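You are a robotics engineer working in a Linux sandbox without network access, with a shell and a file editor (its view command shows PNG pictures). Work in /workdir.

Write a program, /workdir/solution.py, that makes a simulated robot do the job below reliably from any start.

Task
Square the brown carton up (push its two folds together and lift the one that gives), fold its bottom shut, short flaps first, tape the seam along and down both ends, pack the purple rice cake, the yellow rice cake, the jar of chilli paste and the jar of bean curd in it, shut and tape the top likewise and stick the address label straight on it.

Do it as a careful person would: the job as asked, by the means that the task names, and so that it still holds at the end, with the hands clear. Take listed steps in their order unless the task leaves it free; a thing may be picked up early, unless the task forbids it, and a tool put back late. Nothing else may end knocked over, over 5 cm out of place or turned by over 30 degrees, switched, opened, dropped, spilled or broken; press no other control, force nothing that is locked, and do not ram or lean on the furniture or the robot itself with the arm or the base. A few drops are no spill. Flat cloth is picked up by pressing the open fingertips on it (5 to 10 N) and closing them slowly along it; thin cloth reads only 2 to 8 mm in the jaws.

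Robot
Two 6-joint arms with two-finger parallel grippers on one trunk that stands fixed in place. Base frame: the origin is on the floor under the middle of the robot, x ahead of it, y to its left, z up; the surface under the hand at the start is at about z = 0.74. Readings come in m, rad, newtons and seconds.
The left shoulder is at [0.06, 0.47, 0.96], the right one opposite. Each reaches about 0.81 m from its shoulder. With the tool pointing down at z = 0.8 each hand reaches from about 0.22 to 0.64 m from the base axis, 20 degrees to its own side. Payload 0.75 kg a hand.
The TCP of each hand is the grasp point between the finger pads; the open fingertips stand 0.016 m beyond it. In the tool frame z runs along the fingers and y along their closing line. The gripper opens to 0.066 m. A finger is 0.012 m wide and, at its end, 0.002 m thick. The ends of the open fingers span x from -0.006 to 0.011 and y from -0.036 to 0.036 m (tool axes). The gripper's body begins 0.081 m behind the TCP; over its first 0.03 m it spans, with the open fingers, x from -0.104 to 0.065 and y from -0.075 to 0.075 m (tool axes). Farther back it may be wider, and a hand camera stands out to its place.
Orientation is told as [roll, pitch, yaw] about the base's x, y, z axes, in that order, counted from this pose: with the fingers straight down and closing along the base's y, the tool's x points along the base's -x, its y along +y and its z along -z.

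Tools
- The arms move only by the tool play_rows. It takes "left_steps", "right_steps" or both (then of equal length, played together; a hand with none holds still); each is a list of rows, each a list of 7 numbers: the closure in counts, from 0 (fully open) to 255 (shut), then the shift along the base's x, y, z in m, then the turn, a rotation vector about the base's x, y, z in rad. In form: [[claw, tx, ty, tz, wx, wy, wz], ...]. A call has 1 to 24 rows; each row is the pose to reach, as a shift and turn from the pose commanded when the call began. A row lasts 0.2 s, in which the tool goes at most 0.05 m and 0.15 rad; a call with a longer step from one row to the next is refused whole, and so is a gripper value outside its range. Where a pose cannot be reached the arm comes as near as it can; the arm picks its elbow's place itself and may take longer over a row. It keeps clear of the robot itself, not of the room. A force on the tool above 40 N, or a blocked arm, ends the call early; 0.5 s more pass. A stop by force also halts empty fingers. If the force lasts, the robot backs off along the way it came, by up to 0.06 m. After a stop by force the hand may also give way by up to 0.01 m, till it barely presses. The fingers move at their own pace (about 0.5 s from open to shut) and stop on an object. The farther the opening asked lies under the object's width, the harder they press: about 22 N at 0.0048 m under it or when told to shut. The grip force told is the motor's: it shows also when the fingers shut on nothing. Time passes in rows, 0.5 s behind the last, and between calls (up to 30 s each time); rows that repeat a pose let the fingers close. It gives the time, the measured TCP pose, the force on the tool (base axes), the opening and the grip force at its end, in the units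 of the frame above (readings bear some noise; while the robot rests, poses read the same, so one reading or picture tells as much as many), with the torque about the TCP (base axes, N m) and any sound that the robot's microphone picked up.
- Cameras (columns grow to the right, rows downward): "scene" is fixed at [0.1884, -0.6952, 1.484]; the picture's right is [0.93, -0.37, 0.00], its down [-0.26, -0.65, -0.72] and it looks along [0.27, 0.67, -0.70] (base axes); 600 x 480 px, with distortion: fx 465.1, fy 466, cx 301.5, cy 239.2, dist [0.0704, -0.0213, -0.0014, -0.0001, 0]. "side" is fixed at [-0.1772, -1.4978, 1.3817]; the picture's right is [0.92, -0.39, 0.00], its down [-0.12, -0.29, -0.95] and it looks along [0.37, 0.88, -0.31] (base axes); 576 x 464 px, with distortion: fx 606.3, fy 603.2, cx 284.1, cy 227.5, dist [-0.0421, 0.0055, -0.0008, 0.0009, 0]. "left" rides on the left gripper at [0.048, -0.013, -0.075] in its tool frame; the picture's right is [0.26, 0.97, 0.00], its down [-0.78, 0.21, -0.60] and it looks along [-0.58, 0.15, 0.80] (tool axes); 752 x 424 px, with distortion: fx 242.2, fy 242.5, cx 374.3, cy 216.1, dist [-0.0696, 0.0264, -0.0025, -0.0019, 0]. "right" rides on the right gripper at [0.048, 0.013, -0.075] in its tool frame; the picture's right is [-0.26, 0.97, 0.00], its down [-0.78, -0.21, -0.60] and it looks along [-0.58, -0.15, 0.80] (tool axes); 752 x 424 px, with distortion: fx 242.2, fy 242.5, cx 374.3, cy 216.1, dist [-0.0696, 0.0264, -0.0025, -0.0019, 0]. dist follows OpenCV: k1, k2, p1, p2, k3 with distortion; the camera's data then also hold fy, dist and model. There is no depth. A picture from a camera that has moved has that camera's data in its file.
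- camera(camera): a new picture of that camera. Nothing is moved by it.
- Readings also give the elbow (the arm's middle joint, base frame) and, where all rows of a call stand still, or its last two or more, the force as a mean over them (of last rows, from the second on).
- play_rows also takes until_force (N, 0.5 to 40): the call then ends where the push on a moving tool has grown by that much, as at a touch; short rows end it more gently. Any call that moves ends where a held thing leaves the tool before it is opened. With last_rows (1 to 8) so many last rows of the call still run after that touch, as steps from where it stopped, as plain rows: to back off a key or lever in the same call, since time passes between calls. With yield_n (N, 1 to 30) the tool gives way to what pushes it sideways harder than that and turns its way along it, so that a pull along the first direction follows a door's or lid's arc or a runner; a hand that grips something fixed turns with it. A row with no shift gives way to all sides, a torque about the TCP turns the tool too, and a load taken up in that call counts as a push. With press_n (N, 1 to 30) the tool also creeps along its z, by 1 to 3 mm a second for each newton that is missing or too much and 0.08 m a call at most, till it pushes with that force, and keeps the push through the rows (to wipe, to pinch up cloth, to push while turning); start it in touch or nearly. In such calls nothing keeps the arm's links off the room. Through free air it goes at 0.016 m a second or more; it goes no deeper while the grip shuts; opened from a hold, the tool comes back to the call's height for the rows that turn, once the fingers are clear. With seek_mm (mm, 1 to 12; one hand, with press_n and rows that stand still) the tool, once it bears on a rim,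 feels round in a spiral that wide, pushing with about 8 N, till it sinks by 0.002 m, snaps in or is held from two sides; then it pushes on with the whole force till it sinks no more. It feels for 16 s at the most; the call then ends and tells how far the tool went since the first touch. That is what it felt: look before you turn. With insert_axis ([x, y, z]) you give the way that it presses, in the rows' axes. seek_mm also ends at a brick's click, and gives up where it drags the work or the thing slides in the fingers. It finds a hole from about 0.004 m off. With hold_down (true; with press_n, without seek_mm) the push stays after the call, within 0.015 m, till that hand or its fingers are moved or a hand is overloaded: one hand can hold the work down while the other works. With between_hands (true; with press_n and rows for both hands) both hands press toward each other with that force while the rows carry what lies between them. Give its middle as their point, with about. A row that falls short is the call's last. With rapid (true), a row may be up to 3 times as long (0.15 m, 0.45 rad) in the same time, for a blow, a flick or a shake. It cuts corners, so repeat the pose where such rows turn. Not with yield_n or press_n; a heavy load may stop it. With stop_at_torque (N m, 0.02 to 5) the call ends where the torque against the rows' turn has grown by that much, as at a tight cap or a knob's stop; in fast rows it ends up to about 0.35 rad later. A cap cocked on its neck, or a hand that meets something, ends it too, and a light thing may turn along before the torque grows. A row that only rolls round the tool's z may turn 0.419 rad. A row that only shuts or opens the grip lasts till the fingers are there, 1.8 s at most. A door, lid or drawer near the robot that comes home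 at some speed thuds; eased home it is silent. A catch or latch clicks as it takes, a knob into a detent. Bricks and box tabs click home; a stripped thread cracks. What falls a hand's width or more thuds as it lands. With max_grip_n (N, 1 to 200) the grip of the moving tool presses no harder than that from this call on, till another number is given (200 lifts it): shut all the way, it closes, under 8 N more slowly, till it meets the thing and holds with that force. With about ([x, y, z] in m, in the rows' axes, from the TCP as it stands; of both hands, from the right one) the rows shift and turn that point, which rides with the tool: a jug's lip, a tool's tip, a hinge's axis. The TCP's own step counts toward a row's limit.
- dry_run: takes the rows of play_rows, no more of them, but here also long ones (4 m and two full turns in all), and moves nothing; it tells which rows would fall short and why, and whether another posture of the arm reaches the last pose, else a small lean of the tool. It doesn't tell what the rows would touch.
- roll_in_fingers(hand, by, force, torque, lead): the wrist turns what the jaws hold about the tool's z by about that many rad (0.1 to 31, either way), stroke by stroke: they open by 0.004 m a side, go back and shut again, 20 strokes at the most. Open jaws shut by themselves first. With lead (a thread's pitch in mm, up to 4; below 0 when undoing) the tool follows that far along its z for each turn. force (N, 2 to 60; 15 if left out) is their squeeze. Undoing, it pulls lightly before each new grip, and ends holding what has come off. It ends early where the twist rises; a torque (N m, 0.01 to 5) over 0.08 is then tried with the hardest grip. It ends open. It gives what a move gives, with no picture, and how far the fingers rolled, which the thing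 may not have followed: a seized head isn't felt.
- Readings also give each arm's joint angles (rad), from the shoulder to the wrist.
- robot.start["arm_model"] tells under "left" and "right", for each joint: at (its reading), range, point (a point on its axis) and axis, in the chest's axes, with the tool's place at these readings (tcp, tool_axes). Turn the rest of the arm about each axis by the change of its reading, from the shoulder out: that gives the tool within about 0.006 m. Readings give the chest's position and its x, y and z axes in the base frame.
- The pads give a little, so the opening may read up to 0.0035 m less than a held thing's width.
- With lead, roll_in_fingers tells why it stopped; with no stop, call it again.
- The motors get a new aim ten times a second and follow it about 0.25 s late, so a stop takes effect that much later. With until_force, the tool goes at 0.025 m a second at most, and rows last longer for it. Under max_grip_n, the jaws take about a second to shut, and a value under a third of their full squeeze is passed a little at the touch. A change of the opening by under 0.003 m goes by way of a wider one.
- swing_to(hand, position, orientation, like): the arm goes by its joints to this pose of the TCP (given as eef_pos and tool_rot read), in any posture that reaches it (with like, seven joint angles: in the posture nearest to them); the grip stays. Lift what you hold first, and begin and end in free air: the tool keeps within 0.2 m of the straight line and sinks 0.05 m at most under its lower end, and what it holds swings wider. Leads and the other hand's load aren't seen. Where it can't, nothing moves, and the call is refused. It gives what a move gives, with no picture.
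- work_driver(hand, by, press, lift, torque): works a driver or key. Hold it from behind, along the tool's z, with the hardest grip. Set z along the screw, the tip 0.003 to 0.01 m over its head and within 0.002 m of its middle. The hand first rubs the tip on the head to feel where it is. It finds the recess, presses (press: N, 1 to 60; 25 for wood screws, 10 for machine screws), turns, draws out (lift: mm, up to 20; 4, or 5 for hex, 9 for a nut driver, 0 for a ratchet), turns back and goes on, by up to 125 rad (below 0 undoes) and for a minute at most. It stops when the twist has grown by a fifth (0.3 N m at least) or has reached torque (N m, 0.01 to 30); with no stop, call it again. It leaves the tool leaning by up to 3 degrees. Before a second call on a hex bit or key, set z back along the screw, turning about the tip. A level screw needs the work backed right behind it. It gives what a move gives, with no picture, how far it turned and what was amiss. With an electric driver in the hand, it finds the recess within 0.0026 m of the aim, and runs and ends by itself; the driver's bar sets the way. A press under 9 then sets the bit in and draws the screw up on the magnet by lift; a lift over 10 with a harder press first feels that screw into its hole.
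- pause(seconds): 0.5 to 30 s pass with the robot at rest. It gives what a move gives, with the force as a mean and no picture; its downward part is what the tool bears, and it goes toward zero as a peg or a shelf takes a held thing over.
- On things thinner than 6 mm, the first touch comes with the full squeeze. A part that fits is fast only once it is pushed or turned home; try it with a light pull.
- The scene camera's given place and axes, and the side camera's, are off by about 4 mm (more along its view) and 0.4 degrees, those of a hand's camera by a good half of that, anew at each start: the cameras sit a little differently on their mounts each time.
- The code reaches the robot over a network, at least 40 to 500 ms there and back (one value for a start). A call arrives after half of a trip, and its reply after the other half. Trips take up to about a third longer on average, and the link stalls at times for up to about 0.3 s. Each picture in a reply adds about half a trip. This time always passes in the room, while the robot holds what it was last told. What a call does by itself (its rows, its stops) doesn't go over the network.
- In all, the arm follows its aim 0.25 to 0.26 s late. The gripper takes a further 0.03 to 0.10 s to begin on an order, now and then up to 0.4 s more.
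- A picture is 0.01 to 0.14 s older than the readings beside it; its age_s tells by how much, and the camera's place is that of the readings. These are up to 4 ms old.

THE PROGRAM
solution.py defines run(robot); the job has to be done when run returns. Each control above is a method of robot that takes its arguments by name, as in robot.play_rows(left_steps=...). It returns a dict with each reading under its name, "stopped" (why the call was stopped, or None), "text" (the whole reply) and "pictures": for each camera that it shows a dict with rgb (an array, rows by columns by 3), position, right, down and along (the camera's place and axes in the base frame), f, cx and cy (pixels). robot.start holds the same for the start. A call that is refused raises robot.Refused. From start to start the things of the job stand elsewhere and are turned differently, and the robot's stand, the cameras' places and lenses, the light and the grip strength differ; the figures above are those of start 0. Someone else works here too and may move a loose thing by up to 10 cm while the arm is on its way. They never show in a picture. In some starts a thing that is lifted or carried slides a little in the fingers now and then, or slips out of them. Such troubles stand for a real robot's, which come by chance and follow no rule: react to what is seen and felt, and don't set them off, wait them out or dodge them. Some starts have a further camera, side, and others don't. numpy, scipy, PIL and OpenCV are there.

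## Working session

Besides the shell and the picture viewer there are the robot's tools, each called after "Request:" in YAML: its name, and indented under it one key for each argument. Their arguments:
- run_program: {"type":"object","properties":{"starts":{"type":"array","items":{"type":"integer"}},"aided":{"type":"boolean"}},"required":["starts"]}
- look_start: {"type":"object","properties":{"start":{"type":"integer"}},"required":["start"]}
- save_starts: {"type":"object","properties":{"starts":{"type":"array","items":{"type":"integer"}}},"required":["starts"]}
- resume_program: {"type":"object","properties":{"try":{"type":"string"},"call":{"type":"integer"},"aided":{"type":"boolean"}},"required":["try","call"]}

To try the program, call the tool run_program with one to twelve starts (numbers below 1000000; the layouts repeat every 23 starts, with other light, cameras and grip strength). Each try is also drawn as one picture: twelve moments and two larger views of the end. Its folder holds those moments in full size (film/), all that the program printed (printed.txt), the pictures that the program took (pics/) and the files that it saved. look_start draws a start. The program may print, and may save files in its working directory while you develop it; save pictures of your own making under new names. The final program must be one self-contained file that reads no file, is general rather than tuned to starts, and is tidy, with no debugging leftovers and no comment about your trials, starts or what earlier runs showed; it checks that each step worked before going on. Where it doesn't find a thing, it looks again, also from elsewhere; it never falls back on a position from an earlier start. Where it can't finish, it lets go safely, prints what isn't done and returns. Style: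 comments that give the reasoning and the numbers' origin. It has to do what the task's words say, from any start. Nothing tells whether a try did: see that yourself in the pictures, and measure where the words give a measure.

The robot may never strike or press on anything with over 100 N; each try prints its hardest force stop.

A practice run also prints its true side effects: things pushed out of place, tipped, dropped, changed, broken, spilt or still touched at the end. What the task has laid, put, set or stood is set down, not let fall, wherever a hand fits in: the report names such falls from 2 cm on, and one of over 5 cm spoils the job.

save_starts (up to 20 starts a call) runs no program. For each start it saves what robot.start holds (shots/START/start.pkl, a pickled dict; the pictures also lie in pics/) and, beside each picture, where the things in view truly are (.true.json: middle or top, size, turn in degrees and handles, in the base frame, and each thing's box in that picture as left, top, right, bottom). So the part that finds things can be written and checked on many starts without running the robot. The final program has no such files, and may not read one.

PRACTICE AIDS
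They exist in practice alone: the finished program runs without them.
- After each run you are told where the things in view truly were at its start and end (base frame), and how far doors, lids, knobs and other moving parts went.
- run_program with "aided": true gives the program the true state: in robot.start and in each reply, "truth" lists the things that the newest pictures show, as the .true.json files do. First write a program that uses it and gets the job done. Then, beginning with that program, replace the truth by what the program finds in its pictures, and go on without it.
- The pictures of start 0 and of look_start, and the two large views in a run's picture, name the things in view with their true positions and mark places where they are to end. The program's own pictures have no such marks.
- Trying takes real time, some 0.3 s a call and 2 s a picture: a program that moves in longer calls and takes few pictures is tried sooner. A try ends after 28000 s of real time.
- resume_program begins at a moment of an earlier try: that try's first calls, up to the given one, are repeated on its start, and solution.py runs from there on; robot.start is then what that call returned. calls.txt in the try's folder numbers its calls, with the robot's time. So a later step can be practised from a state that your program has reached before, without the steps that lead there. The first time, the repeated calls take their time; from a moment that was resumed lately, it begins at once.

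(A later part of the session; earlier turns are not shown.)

```bash
cd /workdir; cat src/core.py src/sight.py
```

```text
import copy
import itertools

import cv2
import numpy as np
from scipy.optimize import least_squares
from scipy.spatial import ConvexHull
from scipy.spatial.transform import Rotation

# ---------------------------------------------------------------- geometry

X, Y, Z = np.eye(3)
DOWN = np.diag([-1.0, 1.0, -1.0])       # the tool's axes at roll = pitch = yaw = 0


def vec(*values):
    return np.array(values, float)


def unit(v):
    return np.asarray(v, float) / np.linalg.norm(v)


def cos_sin(degrees):
    return np.cos(np.radians(degrees)), np.sin(np.radians(degrees))


def rot(v):
    return cv2.Rodrigues(np.asarray(v, float))[0]


def turn(axis, degrees):
    return rot(unit(axis) * np.radians(degrees))


def rotvec(R):
    return Rotation.from_matrix(R).as_rotvec()


def slerp(R0, R1, t):
    return rot(rotvec(R1 @ R0.T) * t) @ R0


def heading(v):
    return np.degrees(np.arctan2(v[1], v[0]))


def wrap(degrees, period=360):
    return (degrees + period / 2) % period - period / 2


def frame(z, x):
    """Tool axes with the fingers along z and the tool's x as near to x as may be."""
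    z = unit(z)
    x = unit(x - z * (x @ z))
    return np.column_stack([x, np.cross(z, x), z])


def lean(toward, degrees):
    """The direction that is tilted from straight down toward a level direction."""
    c, s = cos_sin(degrees)
    return toward * s - Z * c


class Failed(Exception):
    """A step did not work."""


class Slipped(Failed):
    """What a hand held has left it."""


# ---------------------------------------------------------------- the arms

# Link lengths and joint ranges as robot.start["arm_model"] gives them, without its idle third joint.
UPPER_ARM, FOREARM, HAND = vec(0.05955, 0, 0.3), 0.3, 0.1998
JOINT_LOW = vec(-3.054, -1.815, 0.035, -3.054, -1.833, -3.054)
JOINT_HIGH = vec(3.054, 1.222, 3.107, 3.054, 2.199, 3.054)
# Each joint is a spring (N m/rad) with a dead band from friction (rad), and sags under the weight
# (N) of the hand, the forearm and the upper arm: fitted to the joint readings under known loads.
STIFFNESS = vec(78, 265, 227, 55, 95, 20)
DEAD_BAND = vec(0.0038, 0.0105, 0.0095, 0.0035, 0.0033, 0.005)
LINK_WEIGHTS = vec(2.2, 8.0, 13.0)
REACH = 0.592                          # from the shoulder to the wrist, with the elbow still bent
FINGERTIP = vec(0, 0, 0.016)            # tool frame
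FULL_OPENING = 0.066


class Way:
    """Where a hand is to be: the tool point `point` at `at`, pushing with the force `push`."""

    def __init__(self, at, R, point=(0, 0, 0), push=(0, 0, 0), gap=None):
        self.R, self.point, self.push, self.gap = R, vec(*point), vec(*push), gap
        self.p = at - R @ self.point

    @property
    def at(self):
        return self.p + self.R @ self.point

    def moved(self, by=0, push=None, gap=None):
        return Way(self.at + by, self.R, self.point, self.push if push is None else push, gap)

    def toward(self, other, t):
        """The way point at the fraction t; the tool turns about the other's tool point."""
        start = self.p + self.R @ other.point
        return Way(start + (other.at - start) * t, slerp(self.R, other.R, t), other.point,
                   self.push + (other.push - self.push) * t, other.gap)


def listed(paths):
    """{arm: way point}, {arm: [way points]} or [{arm: way point}, ...] as {arm: [way points]}."""
    if isinstance(paths, list):
        return {arm: [ways[arm] for ways in paths] for arm in paths[0]}
    return {arm: [path] if isinstance(path, Way) else path for arm, path in paths.items()}


class Arm:
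    """One arm's readings, its kinematics and what it must be told to stand at a way point."""

    def __init__(self, name, start):
        self.name = name
        self.side = 1.0 if name == "left" else -1.0
        self.shoulder = vec(0.06, 0.47 * self.side, 0.96)
        self.empty()
        self.bias = np.zeros(6)                 # what the spring model misses, learnt on the way
        self.read(start)
        self.gap = FULL_OPENING
        self.rebase()
        # At rest the arm already hangs below its command by the sag.
        self.command = self.fk(self.q + self.sag(self.q, self.goal))[:2]
        self.slack, self.adrift = np.zeros(6), False

    def carry(self, weight, centre, points):
        """Take note of a load: its weight, its centre and the points that span it, in the tool frame."""
        self.load, self.carried = (weight, centre), np.column_stack([points, np.zeros(len(points))])

    def empty(self):
        self.carry(0.0, np.zeros(3), np.zeros((0, 3)))

    def read(self, reply):
        self.p = vec(*reply[self.name + "_eef_pos"])
        self.R = Rotation.from_euler("xyz", reply[self.name + "_tool_rot"]).as_matrix() @ DOWN
        self.force = vec(*reply[self.name + "_wrist_force"])
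        self.torque = vec(*reply[self.name + "_wrist_torque"])
        self.width = reply[self.name + "_grip_width"]
        joints = np.delete(reply[self.name + "_joint angles"], 2)
        self.q = self.nearest(self.p, self.R, joints, margin=-0.1)
        if self.q is None or np.abs(self.q - joints).max() > 0.05:
            self.q = joints

    def rebase(self):
        """After a stop the command lies near the measured pose; the next free move tells how near."""
        self.command, self.adrift = (self.p, self.R), True
        self.goal, self.q_goal = Way(self.p, self.R), self.q
        self.slack = np.clip(-self.sag(self.q, self.goal), -DEAD_BAND, DEAD_BAND)

    def point(self, local):
        return self.p + self.R @ local

    def behind(self):
        """By how much the hand has stayed behind its way point."""
        return self.goal.at - self.point(self.goal.point)

    def fk(self, q):
        """TCP, tool axes, the joints' places and the joints' axes."""
        s = -self.side
        R0 = rot(Z * s * q[0])
        R1 = R0 @ rot(Y * q[1])
        R2 = R1 @ rot(Y * q[2])
        R3 = R2 @ rot(Z * s * q[3])
        R = R3 @ rot(Y * q[4]) @ rot(Z * s * q[5])
        elbow = self.shoulder + R1 @ UPPER_ARM
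        wrist = elbow + R2[:, 2] * FOREARM
        places = np.array([self.shoulder, self.shoulder, elbow, wrist, wrist, wrist])
        axes = np.array([Z * s, R0[:, 1], R0[:, 1], R2[:, 2] * s, R3[:, 1], R[:, 2] * s])
        return wrist + R[:, 2] * HAND, R, places, axes

    def ik(self, p, R, margin=0.0):
        """The postures (elbow up, wrist bent either way) that reach the pose."""
        s = -self.side
        w = p - R[:, 2] * HAND - self.shoulder
        upper, offset = np.linalg.norm(UPPER_ARM), np.arctan2(UPPER_ARM[0], UPPER_ARM[2])
        c = (w @ w - upper ** 2 - FOREARM ** 2) / (2 * upper * FOREARM)
        if abs(c) > 1:
            return []
        bend, swing = np.arccos(c), np.arctan2(w[1], w[0])
        q1 = np.arctan2(np.hypot(w[0], w[1]), w[2]) - offset - np.arctan2(
            FOREARM * np.sin(bend), upper + FOREARM * c)
        M = (rot(Z * swing) @ rot(Y * (q1 + bend + offset))).T @ R
        postures = [vec(s * swing, q1, bend + offset, s * np.arctan2(k * M[1, 2], k * M[0, 2]),
                        k * np.arccos(np.clip(M[2, 2], -1, 1)), s * np.arctan2(k * M[2, 1], -k * M[2, 0]))
                    for k in (1, -1)]
        return [q for q in postures if np.all(q > JOINT_LOW + margin) and np.all(q < JOINT_HIGH - margin)]

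    def nearest(self, p, R, like, margin=0.0):
        return min(self.ik(p, R, margin), key=lambda q: np.abs(q - like).sum(), default=None)

    def posture(self, way, margin=0.0):
        """The posture with the wrist bent forward, which leaves its joints the most room."""
        for q in self.ik(way.p, way.R, margin):
            if q[4] > 1.5 * margin:
                return q
        raise Failed("the %s hand cannot reach %s" % (self.name, np.round(way.p, 3)))

    def eased(self, way):
        """The way point with the hand leant toward the shoulder, by up to 12 degrees, if the arm is too short."""
        to_wrist, to_shoulder = way.p - way.R[:, 2] * HAND - way.at, self.shoulder - way.at
        a, b = np.linalg.norm(to_wrist), np.linalg.norm(to_shoulder)
        now, needed = np.degrees(np.arccos(np.clip([to_wrist @ to_shoulder, (a * a + b * b - REACH ** 2) / 2], -a * b, a * b) / (a * b)))
        if now <= needed:
            return way
        return Way(way.at, turn(np.cross(to_wrist, to_shoulder), min(now - needed, 12)) @ way.R, way.point, way.push, way.gap)

    def sag(self, q, way):
        """How far the joints give under the arm's weight, the load and the push."""
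        p, R, places, axes = self.fk(q)

        def torques(force, at):
            return np.einsum("ij,ij->i", np.cross(axes, at - places), force[None])

        hand, fore, upper = LINK_WEIGHTS
        moment = torques(Z * hand, p) + torques(way.push, p + R @ way.point)
        moment += torques(Z * self.load[0], p + R @ self.load[1])
        moment[:3] += torques(Z * (fore - hand), places[3])[:3]
        moment[:2] += torques(Z * (upper - fore), places[2])[:2]
        return moment / STIFFNESS

    def plan(self, ways):
        """For each way point its posture, the friction's state and the pose to command."""
        q, slack, plan = self.q_goal, self.slack, []
        for way in map(self.eased, ways):
            new = self.nearest(way.p, way.R, q)
            # Near a straight wrist joints 4 and 6 may swing against each other; elsewhere a jump
            # means that a joint has run out of its range.
            if new is None or np.abs(new - q).max() > (0.7 if abs(q[4]) > 0.3 else 2.0):
                raise Failed("the %s hand cannot reach %s" % (self.name, np.round(way.p, 3)))
            slack = np.clip(slack + 4 * (new - q), -DEAD_BAND, DEAD_BAND)
            q = new
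            plan.append((way, q, slack, self.fk(q + slack + self.bias + self.sag(q, way))[:2]))
        return plan
from core import *

# ---------------------------------------------------------------- pictures

DARK, LIGHT, GREEN, BROWN, CREAM, ORANGE, YELLOW, RED, PURPLE, PRINT = range(10)
# Typical (log red/green, log blue/green) of each surface once the greys are balanced.
SHADES = [(LIGHT, 0, 0), (LIGHT, 0.08, 0.08), (GREEN, -0.23, -0.17), (BROWN, 0.2, -0.25), (BROWN, 0.23, -0.42),
          (CREAM, 0.04, -0.21), (ORANGE, 0.42, -0.55), (ORANGE, 0.39, -0.85), (YELLOW, 0.14, -0.78),
          (YELLOW, 0.19, -1.2), (RED, 0.75, -0.08), (RED, 1.1, -0.2), (PURPLE, 0.33, 0.33), (PRINT, -0.55, -0.45)]


def chroma(rgb):
    light = np.log(cv2.GaussianBlur(rgb.astype(np.float32), (0, 0), 0.8) + 4)
    return light[..., [0, 2]] - light[..., [1]], light[..., 1]


def colour_cast(rgb):
    """The chroma of the picture's greys: walls, the robot and its fingers."""
    shade, light = chroma(rgb)
    shade, cast = shade[light > 3.6], np.zeros(2)
    for radius in (0.2, 0.12, 0.08):
        cast = np.median(shade[np.linalg.norm(shade - cast, axis=1) < radius], axis=0)
    return cast


def grow(mask, pixels):
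    """The mask widened, or with a negative count narrowed, by so many pixels."""
    disc = cv2.getStructuringElement(cv2.MORPH_ELLIPSE, (2 * abs(pixels) + 1,) * 2)
    return (cv2.dilate if pixels > 0 else cv2.erode)(mask.astype(np.uint8), disc) > 0


def blobs(mask, least):
    """The mask's connected pieces of at least so many pixels, the largest first."""
    count, labels, stats, _ = cv2.connectedComponentsWithStats(mask.astype(np.uint8))
    return [labels == k for k in 1 + np.argsort(-stats[1:, 4]) if stats[k, 4] >= least]


class View:
    """A picture with its camera and the colour class of each pixel."""

    def __init__(self, picture, cast, arm=None):
        self.rgb, self.mount = picture["rgb"], arm or "scene"
        self.position = vec(*picture["position"])
        self.axes = np.array([picture["right"], picture["down"], picture["along"]], float)
        self.lens = vec([picture["f"], 0, picture["cx"]], [0, picture.get("fy", picture["f"]), picture["cy"]], [0, 0, 1])
        self.dist = vec(*picture.get("dist", (0,) * 5))
        self.f = picture["f"]
        self.pivot = arm.p if arm else self.position
        shade, self.light = chroma(self.rgb)
        self.shade = shade - cast.astype(np.float32)
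        gaps = [(self.shade[..., 0] - a) ** 2 + (self.shade[..., 1] - b) ** 2 for _, a, b in SHADES]
        self.colour = np.array([name for name, _, _ in SHADES])[np.argmin(gaps, axis=0)]
        self.colour[(self.light < 3.1) & (self.colour != RED) | (self.light < 4.5) & (self.colour == LIGHT)] = DARK

    def shows(self, *colours):
        return np.isin(self.colour, colours)

    def rays(self, pixels):
        flat = cv2.undistortPoints(np.array(pixels, float).reshape(-1, 1, 2), self.lens, self.dist)[:, 0]
        rays = np.column_stack([flat, np.ones(len(flat))]) @ self.axes
        return rays / np.linalg.norm(rays, axis=1, keepdims=True)

    def on_level(self, pixels, z):
        rays = self.rays(pixels)
        return self.position + rays * ((z - self.position[2]) / np.minimum(rays[:, 2], -1e-3))[:, None]

    def project(self, points):
        """The pixels of the points; those behind the camera or far to its side land outside the picture."""
        local = (np.reshape(points, (-1, 3)) - self.position) @ self.axes.T
        x, y = (local[:, :2] / np.maximum(local[:, 2:], 1e-6)).T
        r2 = np.minimum(x * x + y * y, 4.0)
        k1, k2, p1, p2, _ = self.dist
        scale = 1 + k1 * r2 + k2 * r2 * r2
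        flat = np.column_stack([x * scale + 2 * p1 * x * y + p2 * (r2 + 2 * x * x),
                                y * scale + 2 * p2 * x * y + p1 * (r2 + 2 * y * y)])
        return np.where(r2[:, None] < 4.0, flat * np.diag(self.lens)[:2] + self.lens[:2, 2], -1e4)

    def sample(self, image, points, outside=0):
        """The image's values at the points."""
        x, y = np.round(self.project(points)).astype(int).T
        inside = (x >= 0) & (y >= 0) & (x < image.shape[1]) & (y < image.shape[0])
        values = np.full((len(x), *image.shape[2:]), outside, image.dtype)
        values[inside] = image[y[inside], x[inside]]
        return values.reshape(np.shape(points)[:-1] + image.shape[2:])

    def corrected(self, error):
        """The same picture with its camera turned about the pivot and shifted."""
        view, R = copy.copy(self), rot(error[:3])
        view.position, view.axes = self.pivot + error[3:] + R @ (self.position - self.pivot), self.axes @ R.T
        return view

    def outside(self, parts, rays):
        """By how many pixels each ray passes outside the convex parts; negative inside."""
        distance = np.full(len(rays), np.inf)
        for points in parts:
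            faces = ConvexHull(np.vstack([points - self.position, np.zeros(3)])).equations
            sides = faces[np.abs(faces[:, 3]) < 1e-9, :3]
            if len(sides):
                distance = np.minimum(distance, (rays @ sides.T).max(axis=1))
        return np.minimum(distance, 1) * self.f

    def silhouette(self, parts, margin=0):
        """The pixels that the parts cover, widened by a margin in pixels."""
        height, width = self.colour.shape
        grid = np.stack(np.meshgrid(np.arange(1.5, width, 4), np.arange(1.5, height, 4)), axis=-1)
        distance = self.outside(parts, self.rays(grid)).reshape(grid.shape[:2])
        return cv2.resize(distance, None, fx=4, fy=4)[:height, :width] < margin

    def outline(self, mask, behind=(GREEN,), count=240):
        """Pixels along the mask's border, and which of them border on what can only lie behind the thing."""
        to_mask, to_ground = (cv2.distanceTransform((~region).astype(np.uint8), cv2.DIST_L2, 5)
                              for region in (mask, grow(grow(self.shows(*behind) & ~mask, -1), 1)))
        # Blur leaves a fringe of mixed colour; the true edge runs along its middle.
        fringe = to_mask + to_ground < 6.5
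        contours, _ = cv2.findContours((mask | fringe & (to_mask < to_ground)).astype(np.uint8),
                                       cv2.RETR_EXTERNAL, cv2.CHAIN_APPROX_NONE)
        pixels = np.vstack([contour[:, 0] for contour in contours] + [np.zeros((0, 2), int)])
        pixels = pixels[::len(pixels) // count + 1]
        return self, pixels, to_ground[pixels[:, 1], pixels[:, 0]] < 3.5


class Fit:
    """A model laid over its outlines in one or more pictures.

    shape(*values) gives the model as convex point sets. The values begin at `guess` and are expected
    within `spread` of it. Each camera's pose error is an unknown too, within what the task states;
    the result is told as the `trusted` arm's readings would tell it."""

    def __init__(self, shape, guess, spread, outlines, trusted=None):
        outlines = [outline for outline in outlines if len(outline[1]) > 8]
        mounts = list(dict.fromkeys(view.mount for view, _, _ in outlines))
        scales = np.reshape([[0.05] * 3 + [0.0005 if mount is trusted else 0.004] * 2 + [0.004] if isinstance(mount, Arm)
                             else [0.005] * 6 for mount in mounts], (-1, 6))
        rays = [view.rays(pixels) for view, pixels, _ in outlines]
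        owner = [mounts.index(view.mount) for view, _, _ in outlines]
        sure = np.concatenate([outline[2] for outline in outlines] + [np.zeros(0, bool)])
        guess, spread, size = vec(*guess), vec(*spread), len(guess)
        own = np.repeat(owner, [len(ray) for ray in rays])[:, None] == np.arange(len(mounts))

        def misses(x, nudge=0):
            """How far outside the model each border pixel lies; as such it is half a pixel inside."""
            parts, errors = shape(*(guess + x[:size] * spread)), (x[size:].reshape(-1, 6) + nudge) * scales
            return np.concatenate([view.corrected(errors[k]).outside(parts, ray @ rot(errors[k, :3]).T) + 0.6
                                   for (view, _, _), ray, k in zip(outlines, rays, owner)] + [np.zeros(0)])

        # Gauss-Newton steps in units of the spreads, with ever less weight on pixels that lie far off.
        x, unknowns = np.zeros(size + scales.size), np.eye(size + scales.size)
        gap = misses(x)
        for tolerance in (16, 12, 8, 6, 4, 3, 2, 1.5, 1.5, 1.5) if outlines else ():
            by_value = np.array([misses(x + 0.01 * nudge) - gap for nudge in unknowns[:size]]).T
            by_error = np.array([misses(x, 0.01 * nudge) - gap for nudge in np.eye(6)]).T
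            slopes = np.hstack([by_value, (own[:, :, None] * by_error[:, None]).reshape(len(gap), -1)]) / 0.01
            # A border on what may hide the thing only has to lie within it.
            weights = 0.36 * (sure | (gap > 0)) / (tolerance ** 2 + gap ** 2)
            x = x - np.linalg.solve(slopes.T * weights @ slopes + unknowns, slopes.T * weights @ gap + x)
            gap = misses(x)
        self.values = guess + x[:size] * spread
        self.parts = shape(*self.values)
        self.errors = dict(zip(mounts, x[size:].reshape(-1, 6) * scales))
        self.support = int((np.abs(gap[sure]) < 2.5).sum())
        self.agreement = self.support / max((sure | (gap > 2.5)).sum(), 1)

    def corrected(self, view):
        return view.corrected(self.errors.get(view.mount, np.zeros(6)))


# ---------------------------------------------------------------- shapes

def box(centre, axes, size):
    signs = np.array(list(itertools.product((-0.5, 0.5), repeat=3)))
    return centre + (signs * size) @ np.transpose(axes)


def drum(centre, axes, rings):
    """A round body about the third axis, from its (height, radius) rings."""
    c, s = cos_sin(np.arange(0, 360, 15))
    return centre + np.vstack([np.column_stack([c * r, s * r, 0 * c + h]) for h, r in rings]) @ np.transpose(axes)
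```

```bash
cd /workdir; cat src/room.py src/motion.py
```

```text
from sight import *

# Sizes in m, from the things' outlines in the pictures.
TABLE = 0.74
LENGTH, WIDTH, HEIGHT, FLAP, BOARD = 0.24, 0.17, 0.111, 0.086, 0.0035
FLAT = vec(LENGTH + WIDTH + 0.003, HEIGHT + 2 * FLAP, 0.01)
UPSIDE_DOWN, UPRIGHT = HEIGHT + FLAP, HEIGHT + BOARD      # the height of the rim above the table
JAR_RADIUS, JAR_HEIGHT = 0.026, 0.058
CAKE = vec(0.123, 0.05, 0.036)
LABEL, FEEDER = vec(0.114, 0.076, 0.001), vec(0.12, 0.112, 0.075)
# The gun's frame: x from the handle to the roller, y toward the blade, z up as it lies; the origin is
# in the middle of its outline, GUN_HEIGHT over the table.
GUN_HEIGHT = 0.029
HANDLE, ROLL, ROLLER, ROLLER_RADIUS = vec(-0.087, -0.0175, 0), vec(0.043, 0.0075, 0), vec(0.1415, -0.0505, 0), 0.012


class Place:
    """A spot on the table with axes: u along the thing, v across it to the left."""

    def __init__(self, x, y, yaw):
        self.values, self.yaw = vec(x, y, yaw), yaw
        self.centre, self.axes = vec(x, y, TABLE), turn(Z, yaw)
        self.u, self.v = self.axes.T[:2]

    def at(self, u=0.0, v=0.0, z=0.0):
        return self.centre + self.axes @ vec(u, v, z)

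    def local(self, points):
        return (points - self.centre) @ self.axes

    def moved(self, u=0.0, v=0.0, yaw=0.0):
        return Place(*self.at(u, v)[:2], self.yaw + yaw)

    def toward(self, other, t):
        return Place(*self.values + (other.values - self.values) * t)

    def near(self, other, distance, degrees):
        return np.linalg.norm(self.centre - other.centre) < distance and abs(wrap(self.yaw - other.yaw, 180)) < degrees

    def box(self, size, u=0.0, v=0.0, z=0.0):
        """A box that stands at the height z."""
        return box(self.at(u, v, z + size[2] / 2), self.axes, size)


def flat_shape(place):
    return [place.box(FLAT, z=0.004)]


def tube_shape(place, angle):
    """The carton on its side, its walls raised to the angle; the place is the middle of the lower wall."""
    c, s = cos_sin(angle)
    return [vec(*[place.at(u + top * c, v, top * s + z) for u in (-LENGTH / 2 - 0.002, LENGTH / 2 + 0.002)
                  for v in (-FLAT[1] / 2, FLAT[1] / 2) for top, z in ((0, 0), (WIDTH, BOARD))])]


def carton_shape(place, rim, short=(), long=()):
    """The carton with the angles of its upper flaps (0 up, 90 shut), first the one at -u or -v."""
    parts = [place.box((LENGTH + BOARD, WIDTH + BOARD, rim))]
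    for inward, half, size, hinge, angles in ((place.u, LENGTH / 2, WIDTH - 0.006, rim - 0.004, short),
                                              (place.v, WIDTH / 2, LENGTH - 0.002, rim, long)):
        for inward, angle in zip((inward, -inward), angles):
            along = -lean(-inward, angle)
            parts.append(box(place.at(z=hinge) - inward * half + along * FLAP / 2, frame(along, inward), (BOARD, size, FLAP)))
    return parts


def jar_shape(place):
    return [drum(place.centre, place.axes, ((0, 0.022), (0.005, JAR_RADIUS), (0.04, JAR_RADIUS), (JAR_HEIGHT, 0.025)))]


def cake_shape(place):
    """A pillow: rounded across, and thinner toward its ends."""
    c, s = cos_sin(np.arange(0, 360, 30))
    c, s = np.sign(c) * np.abs(c) ** 0.7, np.sign(s) * np.abs(s) ** 0.7
    rings = [np.column_stack([0 * c + end * u, c * across, s * up]) for end in (-1, 1)
             for u, across, up in ((0.55, 1, 1), (0.85, 0.85, 0.7), (1, 0.45, 0.2))]
    return [place.at(z=CAKE[2] / 2) + np.vstack(rings) * CAKE / 2 @ place.axes.T]


def gun_parts():
    """Handle, roll, the tape from the roll round the roller, its tail, and the plate, in the gun's frame."""
    roll, roller = (drum(centre, np.eye(3), ((-0.024, radius), (0.024, radius)))
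                    for centre, radius in ((ROLL, 0.055), (ROLLER, ROLLER_RADIUS)))
    web, tail = (np.vstack([roller, vec([x, y, -0.024], [x, y, 0.024])]) for x, y in ((0.092, 0.03), (0.134, -0.028)))
    plate = vec(*[(x, y, z) for x, y in ((-0.03, -0.03), (-0.03, 0.012), (0.15, -0.06), (0.135, -0.025))
                  for z in (-GUN_HEIGHT, -0.026)])
    return [box(HANDLE, np.eye(3), (0.133, 0.02, 0.031)), roll, web, tail, plate]


GUN = gun_parts()


def gun_shape(place):
    return [place.at(z=GUN_HEIGHT) + points @ place.axes.T for points in GUN]


def label_shape(place):
    return [place.box(LABEL, z=FEEDER[2] - LABEL[2] / 2)]


def feeder_shape(place):
    """The feeder with its label, whose middle is the place and whose free end points along -u."""
    return [place.box(FEEDER, u=0.026), *label_shape(place)]


def leaflet_shape(place):
    """The stand behind the middle of its foot: 0.41 m wide, 0.3 m long and leaning back by 30 degrees."""
    return [vec(*[place.at(u, v, z) for u, z in ((0, 0), (0.15, 0.26), (0.17, 0)) for v in (-0.205, 0.205)])]


def separation(first, second):
    """How far apart two lists of convex parts are, at the least."""
    def beyond(part, points):
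        faces = ConvexHull(part).equations
        return (points @ faces[:, :3].T + faces[:, 3]).min(axis=0).max()
    return min(max(beyond(a, b), beyond(b, a)) for a in first for b in second)


# Balls (x, y, z, radius) in the tool frame that cover the hand: its rail, its two cameras and its body.
HAND_BALLS = vec([0, -0.06, -0.1, 0.019], [0, 0.06, -0.1, 0.019], [0, -0.028, -0.105, 0.028], [0, 0.028, -0.105, 0.028],
                 [-0.087, 0, -0.116, 0.027], [-0.05, 0, -0.12, 0.02], [0.051, 0, -0.08, 0.02],
                 [0, 0, -0.14, 0.036], [0, 0, -0.2, 0.036])
# The same for a finger; its y counts from the pad.
FINGER_BALLS = vec([0.002, 0.002, 0.011, 0.006], [0, 0.005, -0.012, 0.009], [0, 0.008, -0.038, 0.015], [0, 0.01, -0.065, 0.02])
SLAB = box(vec(0, 0, 0.8575), np.eye(3), (0.41, 1.3, 0.055))      # the plate that carries both arms


def arm_shape(arm):
    """Boxes round the fingers, the hand and the forearm."""
    p, R, places, _ = arm.fk(arm.q)
    elbow, wrist = places[2:4]
    return [box(p - R[:, 2] * 0.03, R, (0.03, 0.09, 0.09)), box(p + R @ vec(-0.02, 0, -0.145), R, (0.17, 0.15, 0.13)),
            box((elbow + wrist) / 2, frame(wrist - elbow, X + Z), (0.06, 0.06, FOREARM + 0.06))]


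class Room:
    """What the arms have to keep clear of: convex parts by name."""

    def __init__(self):
        self.faces = {}
        self.put("slab", [SLAB])

    def plus(self, name, parts):
        """A copy of the room with one thing more, or in another place."""
        room = copy.copy(self)
        room.faces = dict(self.faces)
        room.put(name, parts)
        return room

    def put(self, name, parts):
        self.faces[name] = [ConvexHull(points).equations for points in parts]

    def drop(self, name):
        self.faces.pop(name, None)

    def distance(self, points, but=()):
        """How far each point is, at the least, from the nearest part."""
        return np.min([(points @ faces[:, :3].T + faces[:, 3]).max(axis=1)
                       for name, parts in self.faces.items() if name not in but for faces in parts], axis=0)

    def clearance(self, arm, q, gap=None, but=(), loaded=True):
        """The least distance between the room and the forearm, the hand or what it carries."""
        p, R, places, _ = arm.fk(q)
        finger = FINGER_BALLS + vec(0, (arm.gap if gap is None else gap) / 2, 0, 0)
        balls = np.vstack([HAND_BALLS, finger, finger * vec(1, -1, 1, 1), arm.carried[:None if loaded else 0]])
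        points = np.vstack([p + balls[:, :3] @ R.T, np.linspace(places[3], places[2], 6)[1:]])
        distance = np.minimum(self.distance(points, but), points[:, 2] - TABLE + 0.02)
        return (distance - np.append(balls[:, 3], [0.032] * 5)).min()

    def room_for(self, arm, ways, but=()):
        """The empty hand's least clearance at these way points; -1 if one is out of easy reach."""
        try:
            return min(self.clearance(arm, arm.posture(way, 0.12), way.gap, but, False) for way in ways)
        except Failed:
            return -1.0

    def route(self, arm, way, margin=0.03):
        """Postures from the arm's present one to the way point: up, across and down as far as needed."""
        start, end = arm.q_goal, arm.posture(arm.eased(way))

        def lifted(q, height):
            p, R, places, _ = arm.fk(q)
            wrist = places[3] + Z * height - arm.shoulder
            room = np.sqrt(max(0.585 ** 2 - wrist[2] ** 2, 0)) / np.hypot(*wrist[:2])
            return arm.nearest(p + Z * height - wrist * vec(1, 1, 0) * max(1 - room, 0), R, q) if height else q

        def least(a, b):
            count = int(np.abs(b - a).max() / 0.06) + 2
            return min(self.clearance(arm, q) for q in np.linspace(a, b, count))

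        def shortfall(a, b, *ends):
            """By how much the leg comes nearer to things than the margin, or than its fixed ends are."""
            return max(min([margin] + [self.clearance(arm, q) - 0.003 for q in ends]) - least(a, b), 0)

        heights = (0, 0.04, 0.08, 0.13, 0.19, 0.26)
        ups, downs = ([(h, top, shortfall(q, top, q)) for h in heights for top in [lifted(q, h)] if top is not None]
                      for q in (start, end))
        best = (np.inf, None)
        for (h0, q0, miss0), (h1, q1, miss1) in sorted(itertools.product(ups, downs), key=lambda pair: pair[0][0] + pair[1][0]):
            if miss0 + miss1 < best[0]:
                miss = miss0 + miss1 + shortfall(q0, q1, *[q for h, q in ((h0, q0), (h1, q1)) if not h])
                best = min(best, (miss + 0.002 * (h0 + h1) * (miss > 0), [start, q0, q1, end]), key=lambda entry: entry[0])
        self.miss = best[0]
        return best[1]
from room import *

# ---------------------------------------------------------------- moving

class Robot:
    """Moves both arms through way points, with the joints' give and friction allowed for."""

    def __init__(self, robot):
        self.robot, self.room = robot, Room()
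        self.left, self.right = Arm("left", robot.start), Arm("right", robot.start)
        self.arms = (self.left, self.right)

    def read(self, reply):
        for arm in self.arms:
            arm.read(reply)

    def move(self, paths, step=0.03, swing=0.1, hold=0, **options):
        """Play the paths, at most `step` m and `swing` rad a row.

        Returns False where the robot stopped the move."""
        paths = listed(paths)
        ways = {arm: [arm.goal] for arm in paths}
        for targets in zip(*paths.values()):
            pairs = [(ways[arm][-1], target) for arm, target in zip(paths, targets)]
            count = int(np.ceil(max(max(np.linalg.norm(b.p - a.p) / step, np.linalg.norm(rotvec(b.R @ a.R.T)) / swing,
                                        np.linalg.norm(b.push - a.push) / 5, 1) for a, b in pairs)))
            for arm, (a, b) in zip(paths, pairs):
                ways[arm] += [a.toward(b, k / count) for k in range(1, count + 1)]
        plans = {arm: arm.plan(ways[arm][1:] + ways[arm][-1:] * hold) for arm in paths}
        rows = self.split_long_rows(plans)
        calls = -(-len(rows) // 24)
        for part in np.array_split(np.arange(len(rows)), calls):
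            steps = {arm.name + "_steps": [] for arm in paths}
            for k in part:
                for arm, (way, _, _, (p, R)) in zip(paths, rows[k]):
                    arm.gap = arm.gap if way.gap is None else way.gap
                    steps[arm.name + "_steps"].append([float(value) for value in (
                        255 * (1 - arm.gap / FULL_OPENING), *(p - arm.command[0]), *rotvec(R @ arm.command[1].T))])
            reply = self.robot.play_rows(**steps, **options)
            self.read(reply)
            for arm, row in zip(paths, rows[part[-1]]):
                arm.goal, arm.q_goal, arm.slack, arm.command = row
            if reply["stopped"]:
                for arm in self.arms:
                    arm.rebase()
            for arm in self.arms:
                # Everything that is carried is at least 0.02 m thick.
                if arm.load[0] and arm.width < 0.008:
                    arm.empty()
                    raise Slipped("the %s hand lost what it held" % arm.name)
            if reply["stopped"]:
                return False
        return True

    @staticmethod
    def split_long_rows(plans):
        """Rows for all arms, with further ones put in where the commands lie too far apart."""
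        rows, before = [], [arm.command for arm in plans]
        for row in zip(*plans.values()):
            count = int(np.ceil(max(max(np.linalg.norm(p - p0) / 0.048, np.linalg.norm(rotvec(R @ R0.T)) / 0.145, 1)
                                    for (p0, R0), (_, _, _, (p, R)) in zip(before, row))))
            for t in np.arange(1, count + 1) / count:
                rows.append([(*state, (p0 + (p - p0) * t, slerp(R0, R, t)))
                             for (p0, R0), (*state, (p, R)) in zip(before, row)])
            before = [entry[3] for entry in row]
        return rows

    def go(self, paths, within=None, **options):
        """A move through free air; with `within` (m) it is corrected until it is that near."""
        paths = listed(paths)
        if not self.move(paths, **options):
            raise Failed("a hand met something on its way")
        for arm in paths:
            if arm.adrift:
                p, R = arm.command
                arm.command, arm.adrift = (p + arm.p - arm.goal.p, arm.R @ arm.goal.R.T @ R), False
                self.move({arm: arm.goal})
        for _ in range(3 if within else 0):
            off = [arm for arm in paths if np.linalg.norm(arm.behind()) > within]
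            if not off:
                break
            for arm in off:
                if np.linalg.norm(arm.p - arm.goal.p) > 0.016:
                    raise Failed("the %s hand is held up on its way" % arm.name)
                error = arm.q_goal - arm.q
                if abs(arm.q[4]) < 0.3:
                    error[[3, 5]] = 0
                # A joint that stopped short needs a longer lead; one that overshot leads the other way.
                short = error * arm.slack > 0
                arm.bias = np.clip(arm.bias + error * np.where(short, 1.0, 0.5), -0.02, 0.02)
                arm.q_goal = arm.q_goal - error
            self.move({arm: arm.goal for arm in off})

    def grip(self, arm, gap, **options):
        self.move({arm: arm.goal.moved(gap=gap)}, hold=2, **options)

    def travel(self, ways, pace=1.0):
        """A wide move, {arm: way point}, by the joints and over whatever stands in between."""
        for arm in self.arms:
            if arm not in ways:
                self.room.put("other arm", arm_shape(arm))
        routes = {arm: self.room.route(arm, way) for arm, way in ways.items()}
        self.room.drop("other arm")
        paths = {arm: [] for arm in ways}
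        for leg in range(3):
            count = int(np.ceil(max(np.abs(q[leg + 1] - q[leg]).max() for q in routes.values()) / 0.2))
            for arm, q in routes.items():
                paths[arm] += [Way(*arm.fk(between)[:2]) for between in np.linspace(q[leg], q[leg + 1], count + 1)[1:]]
                arm.bias = np.zeros(6)
        self.go({arm: paths[arm][:-1] + [way] for arm, way in ways.items()}, step=0.045 * pace, swing=0.14 * pace)

    def touch(self, directions, reach, stride=0.003, lag=0.004):
        """Feel forward, {arm: direction}, until each hand stays `lag` behind its way point.

        The hands end resting where they touched. Returns the arms that felt nothing."""
        free = dict(directions)
        for _ in range(int(reach / stride)):
            self.move({arm: arm.goal.moved(d * stride) for arm, d in free.items()})
            for arm, d in list(free.items()):
                behind = arm.behind() @ d
                if behind > lag:
                    self.move({arm: arm.goal.moved(-d * behind, push=arm.goal.push + d)})
                    del free[arm]
            if not free:
                break
        return list(free)

    def withdraw(self):
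        """Both hands stop pushing and come back along their fingers and up; empty ones open a little first."""
        def back(arm, distance, up):
            return Way(arm.p - arm.R[:, 2] * distance + Z * up, arm.R, gap=None if arm.load[0] else max(arm.gap, 0.03))

        for arm in self.arms:
            for paths in ([back(arm, 0, 0)] * 3, [back(arm, 0.03, 0.01), back(arm, 0.05, 0.06)]):
                try:
                    self.move({arm: paths}, step=0.015)
                except Failed:
                    break
```

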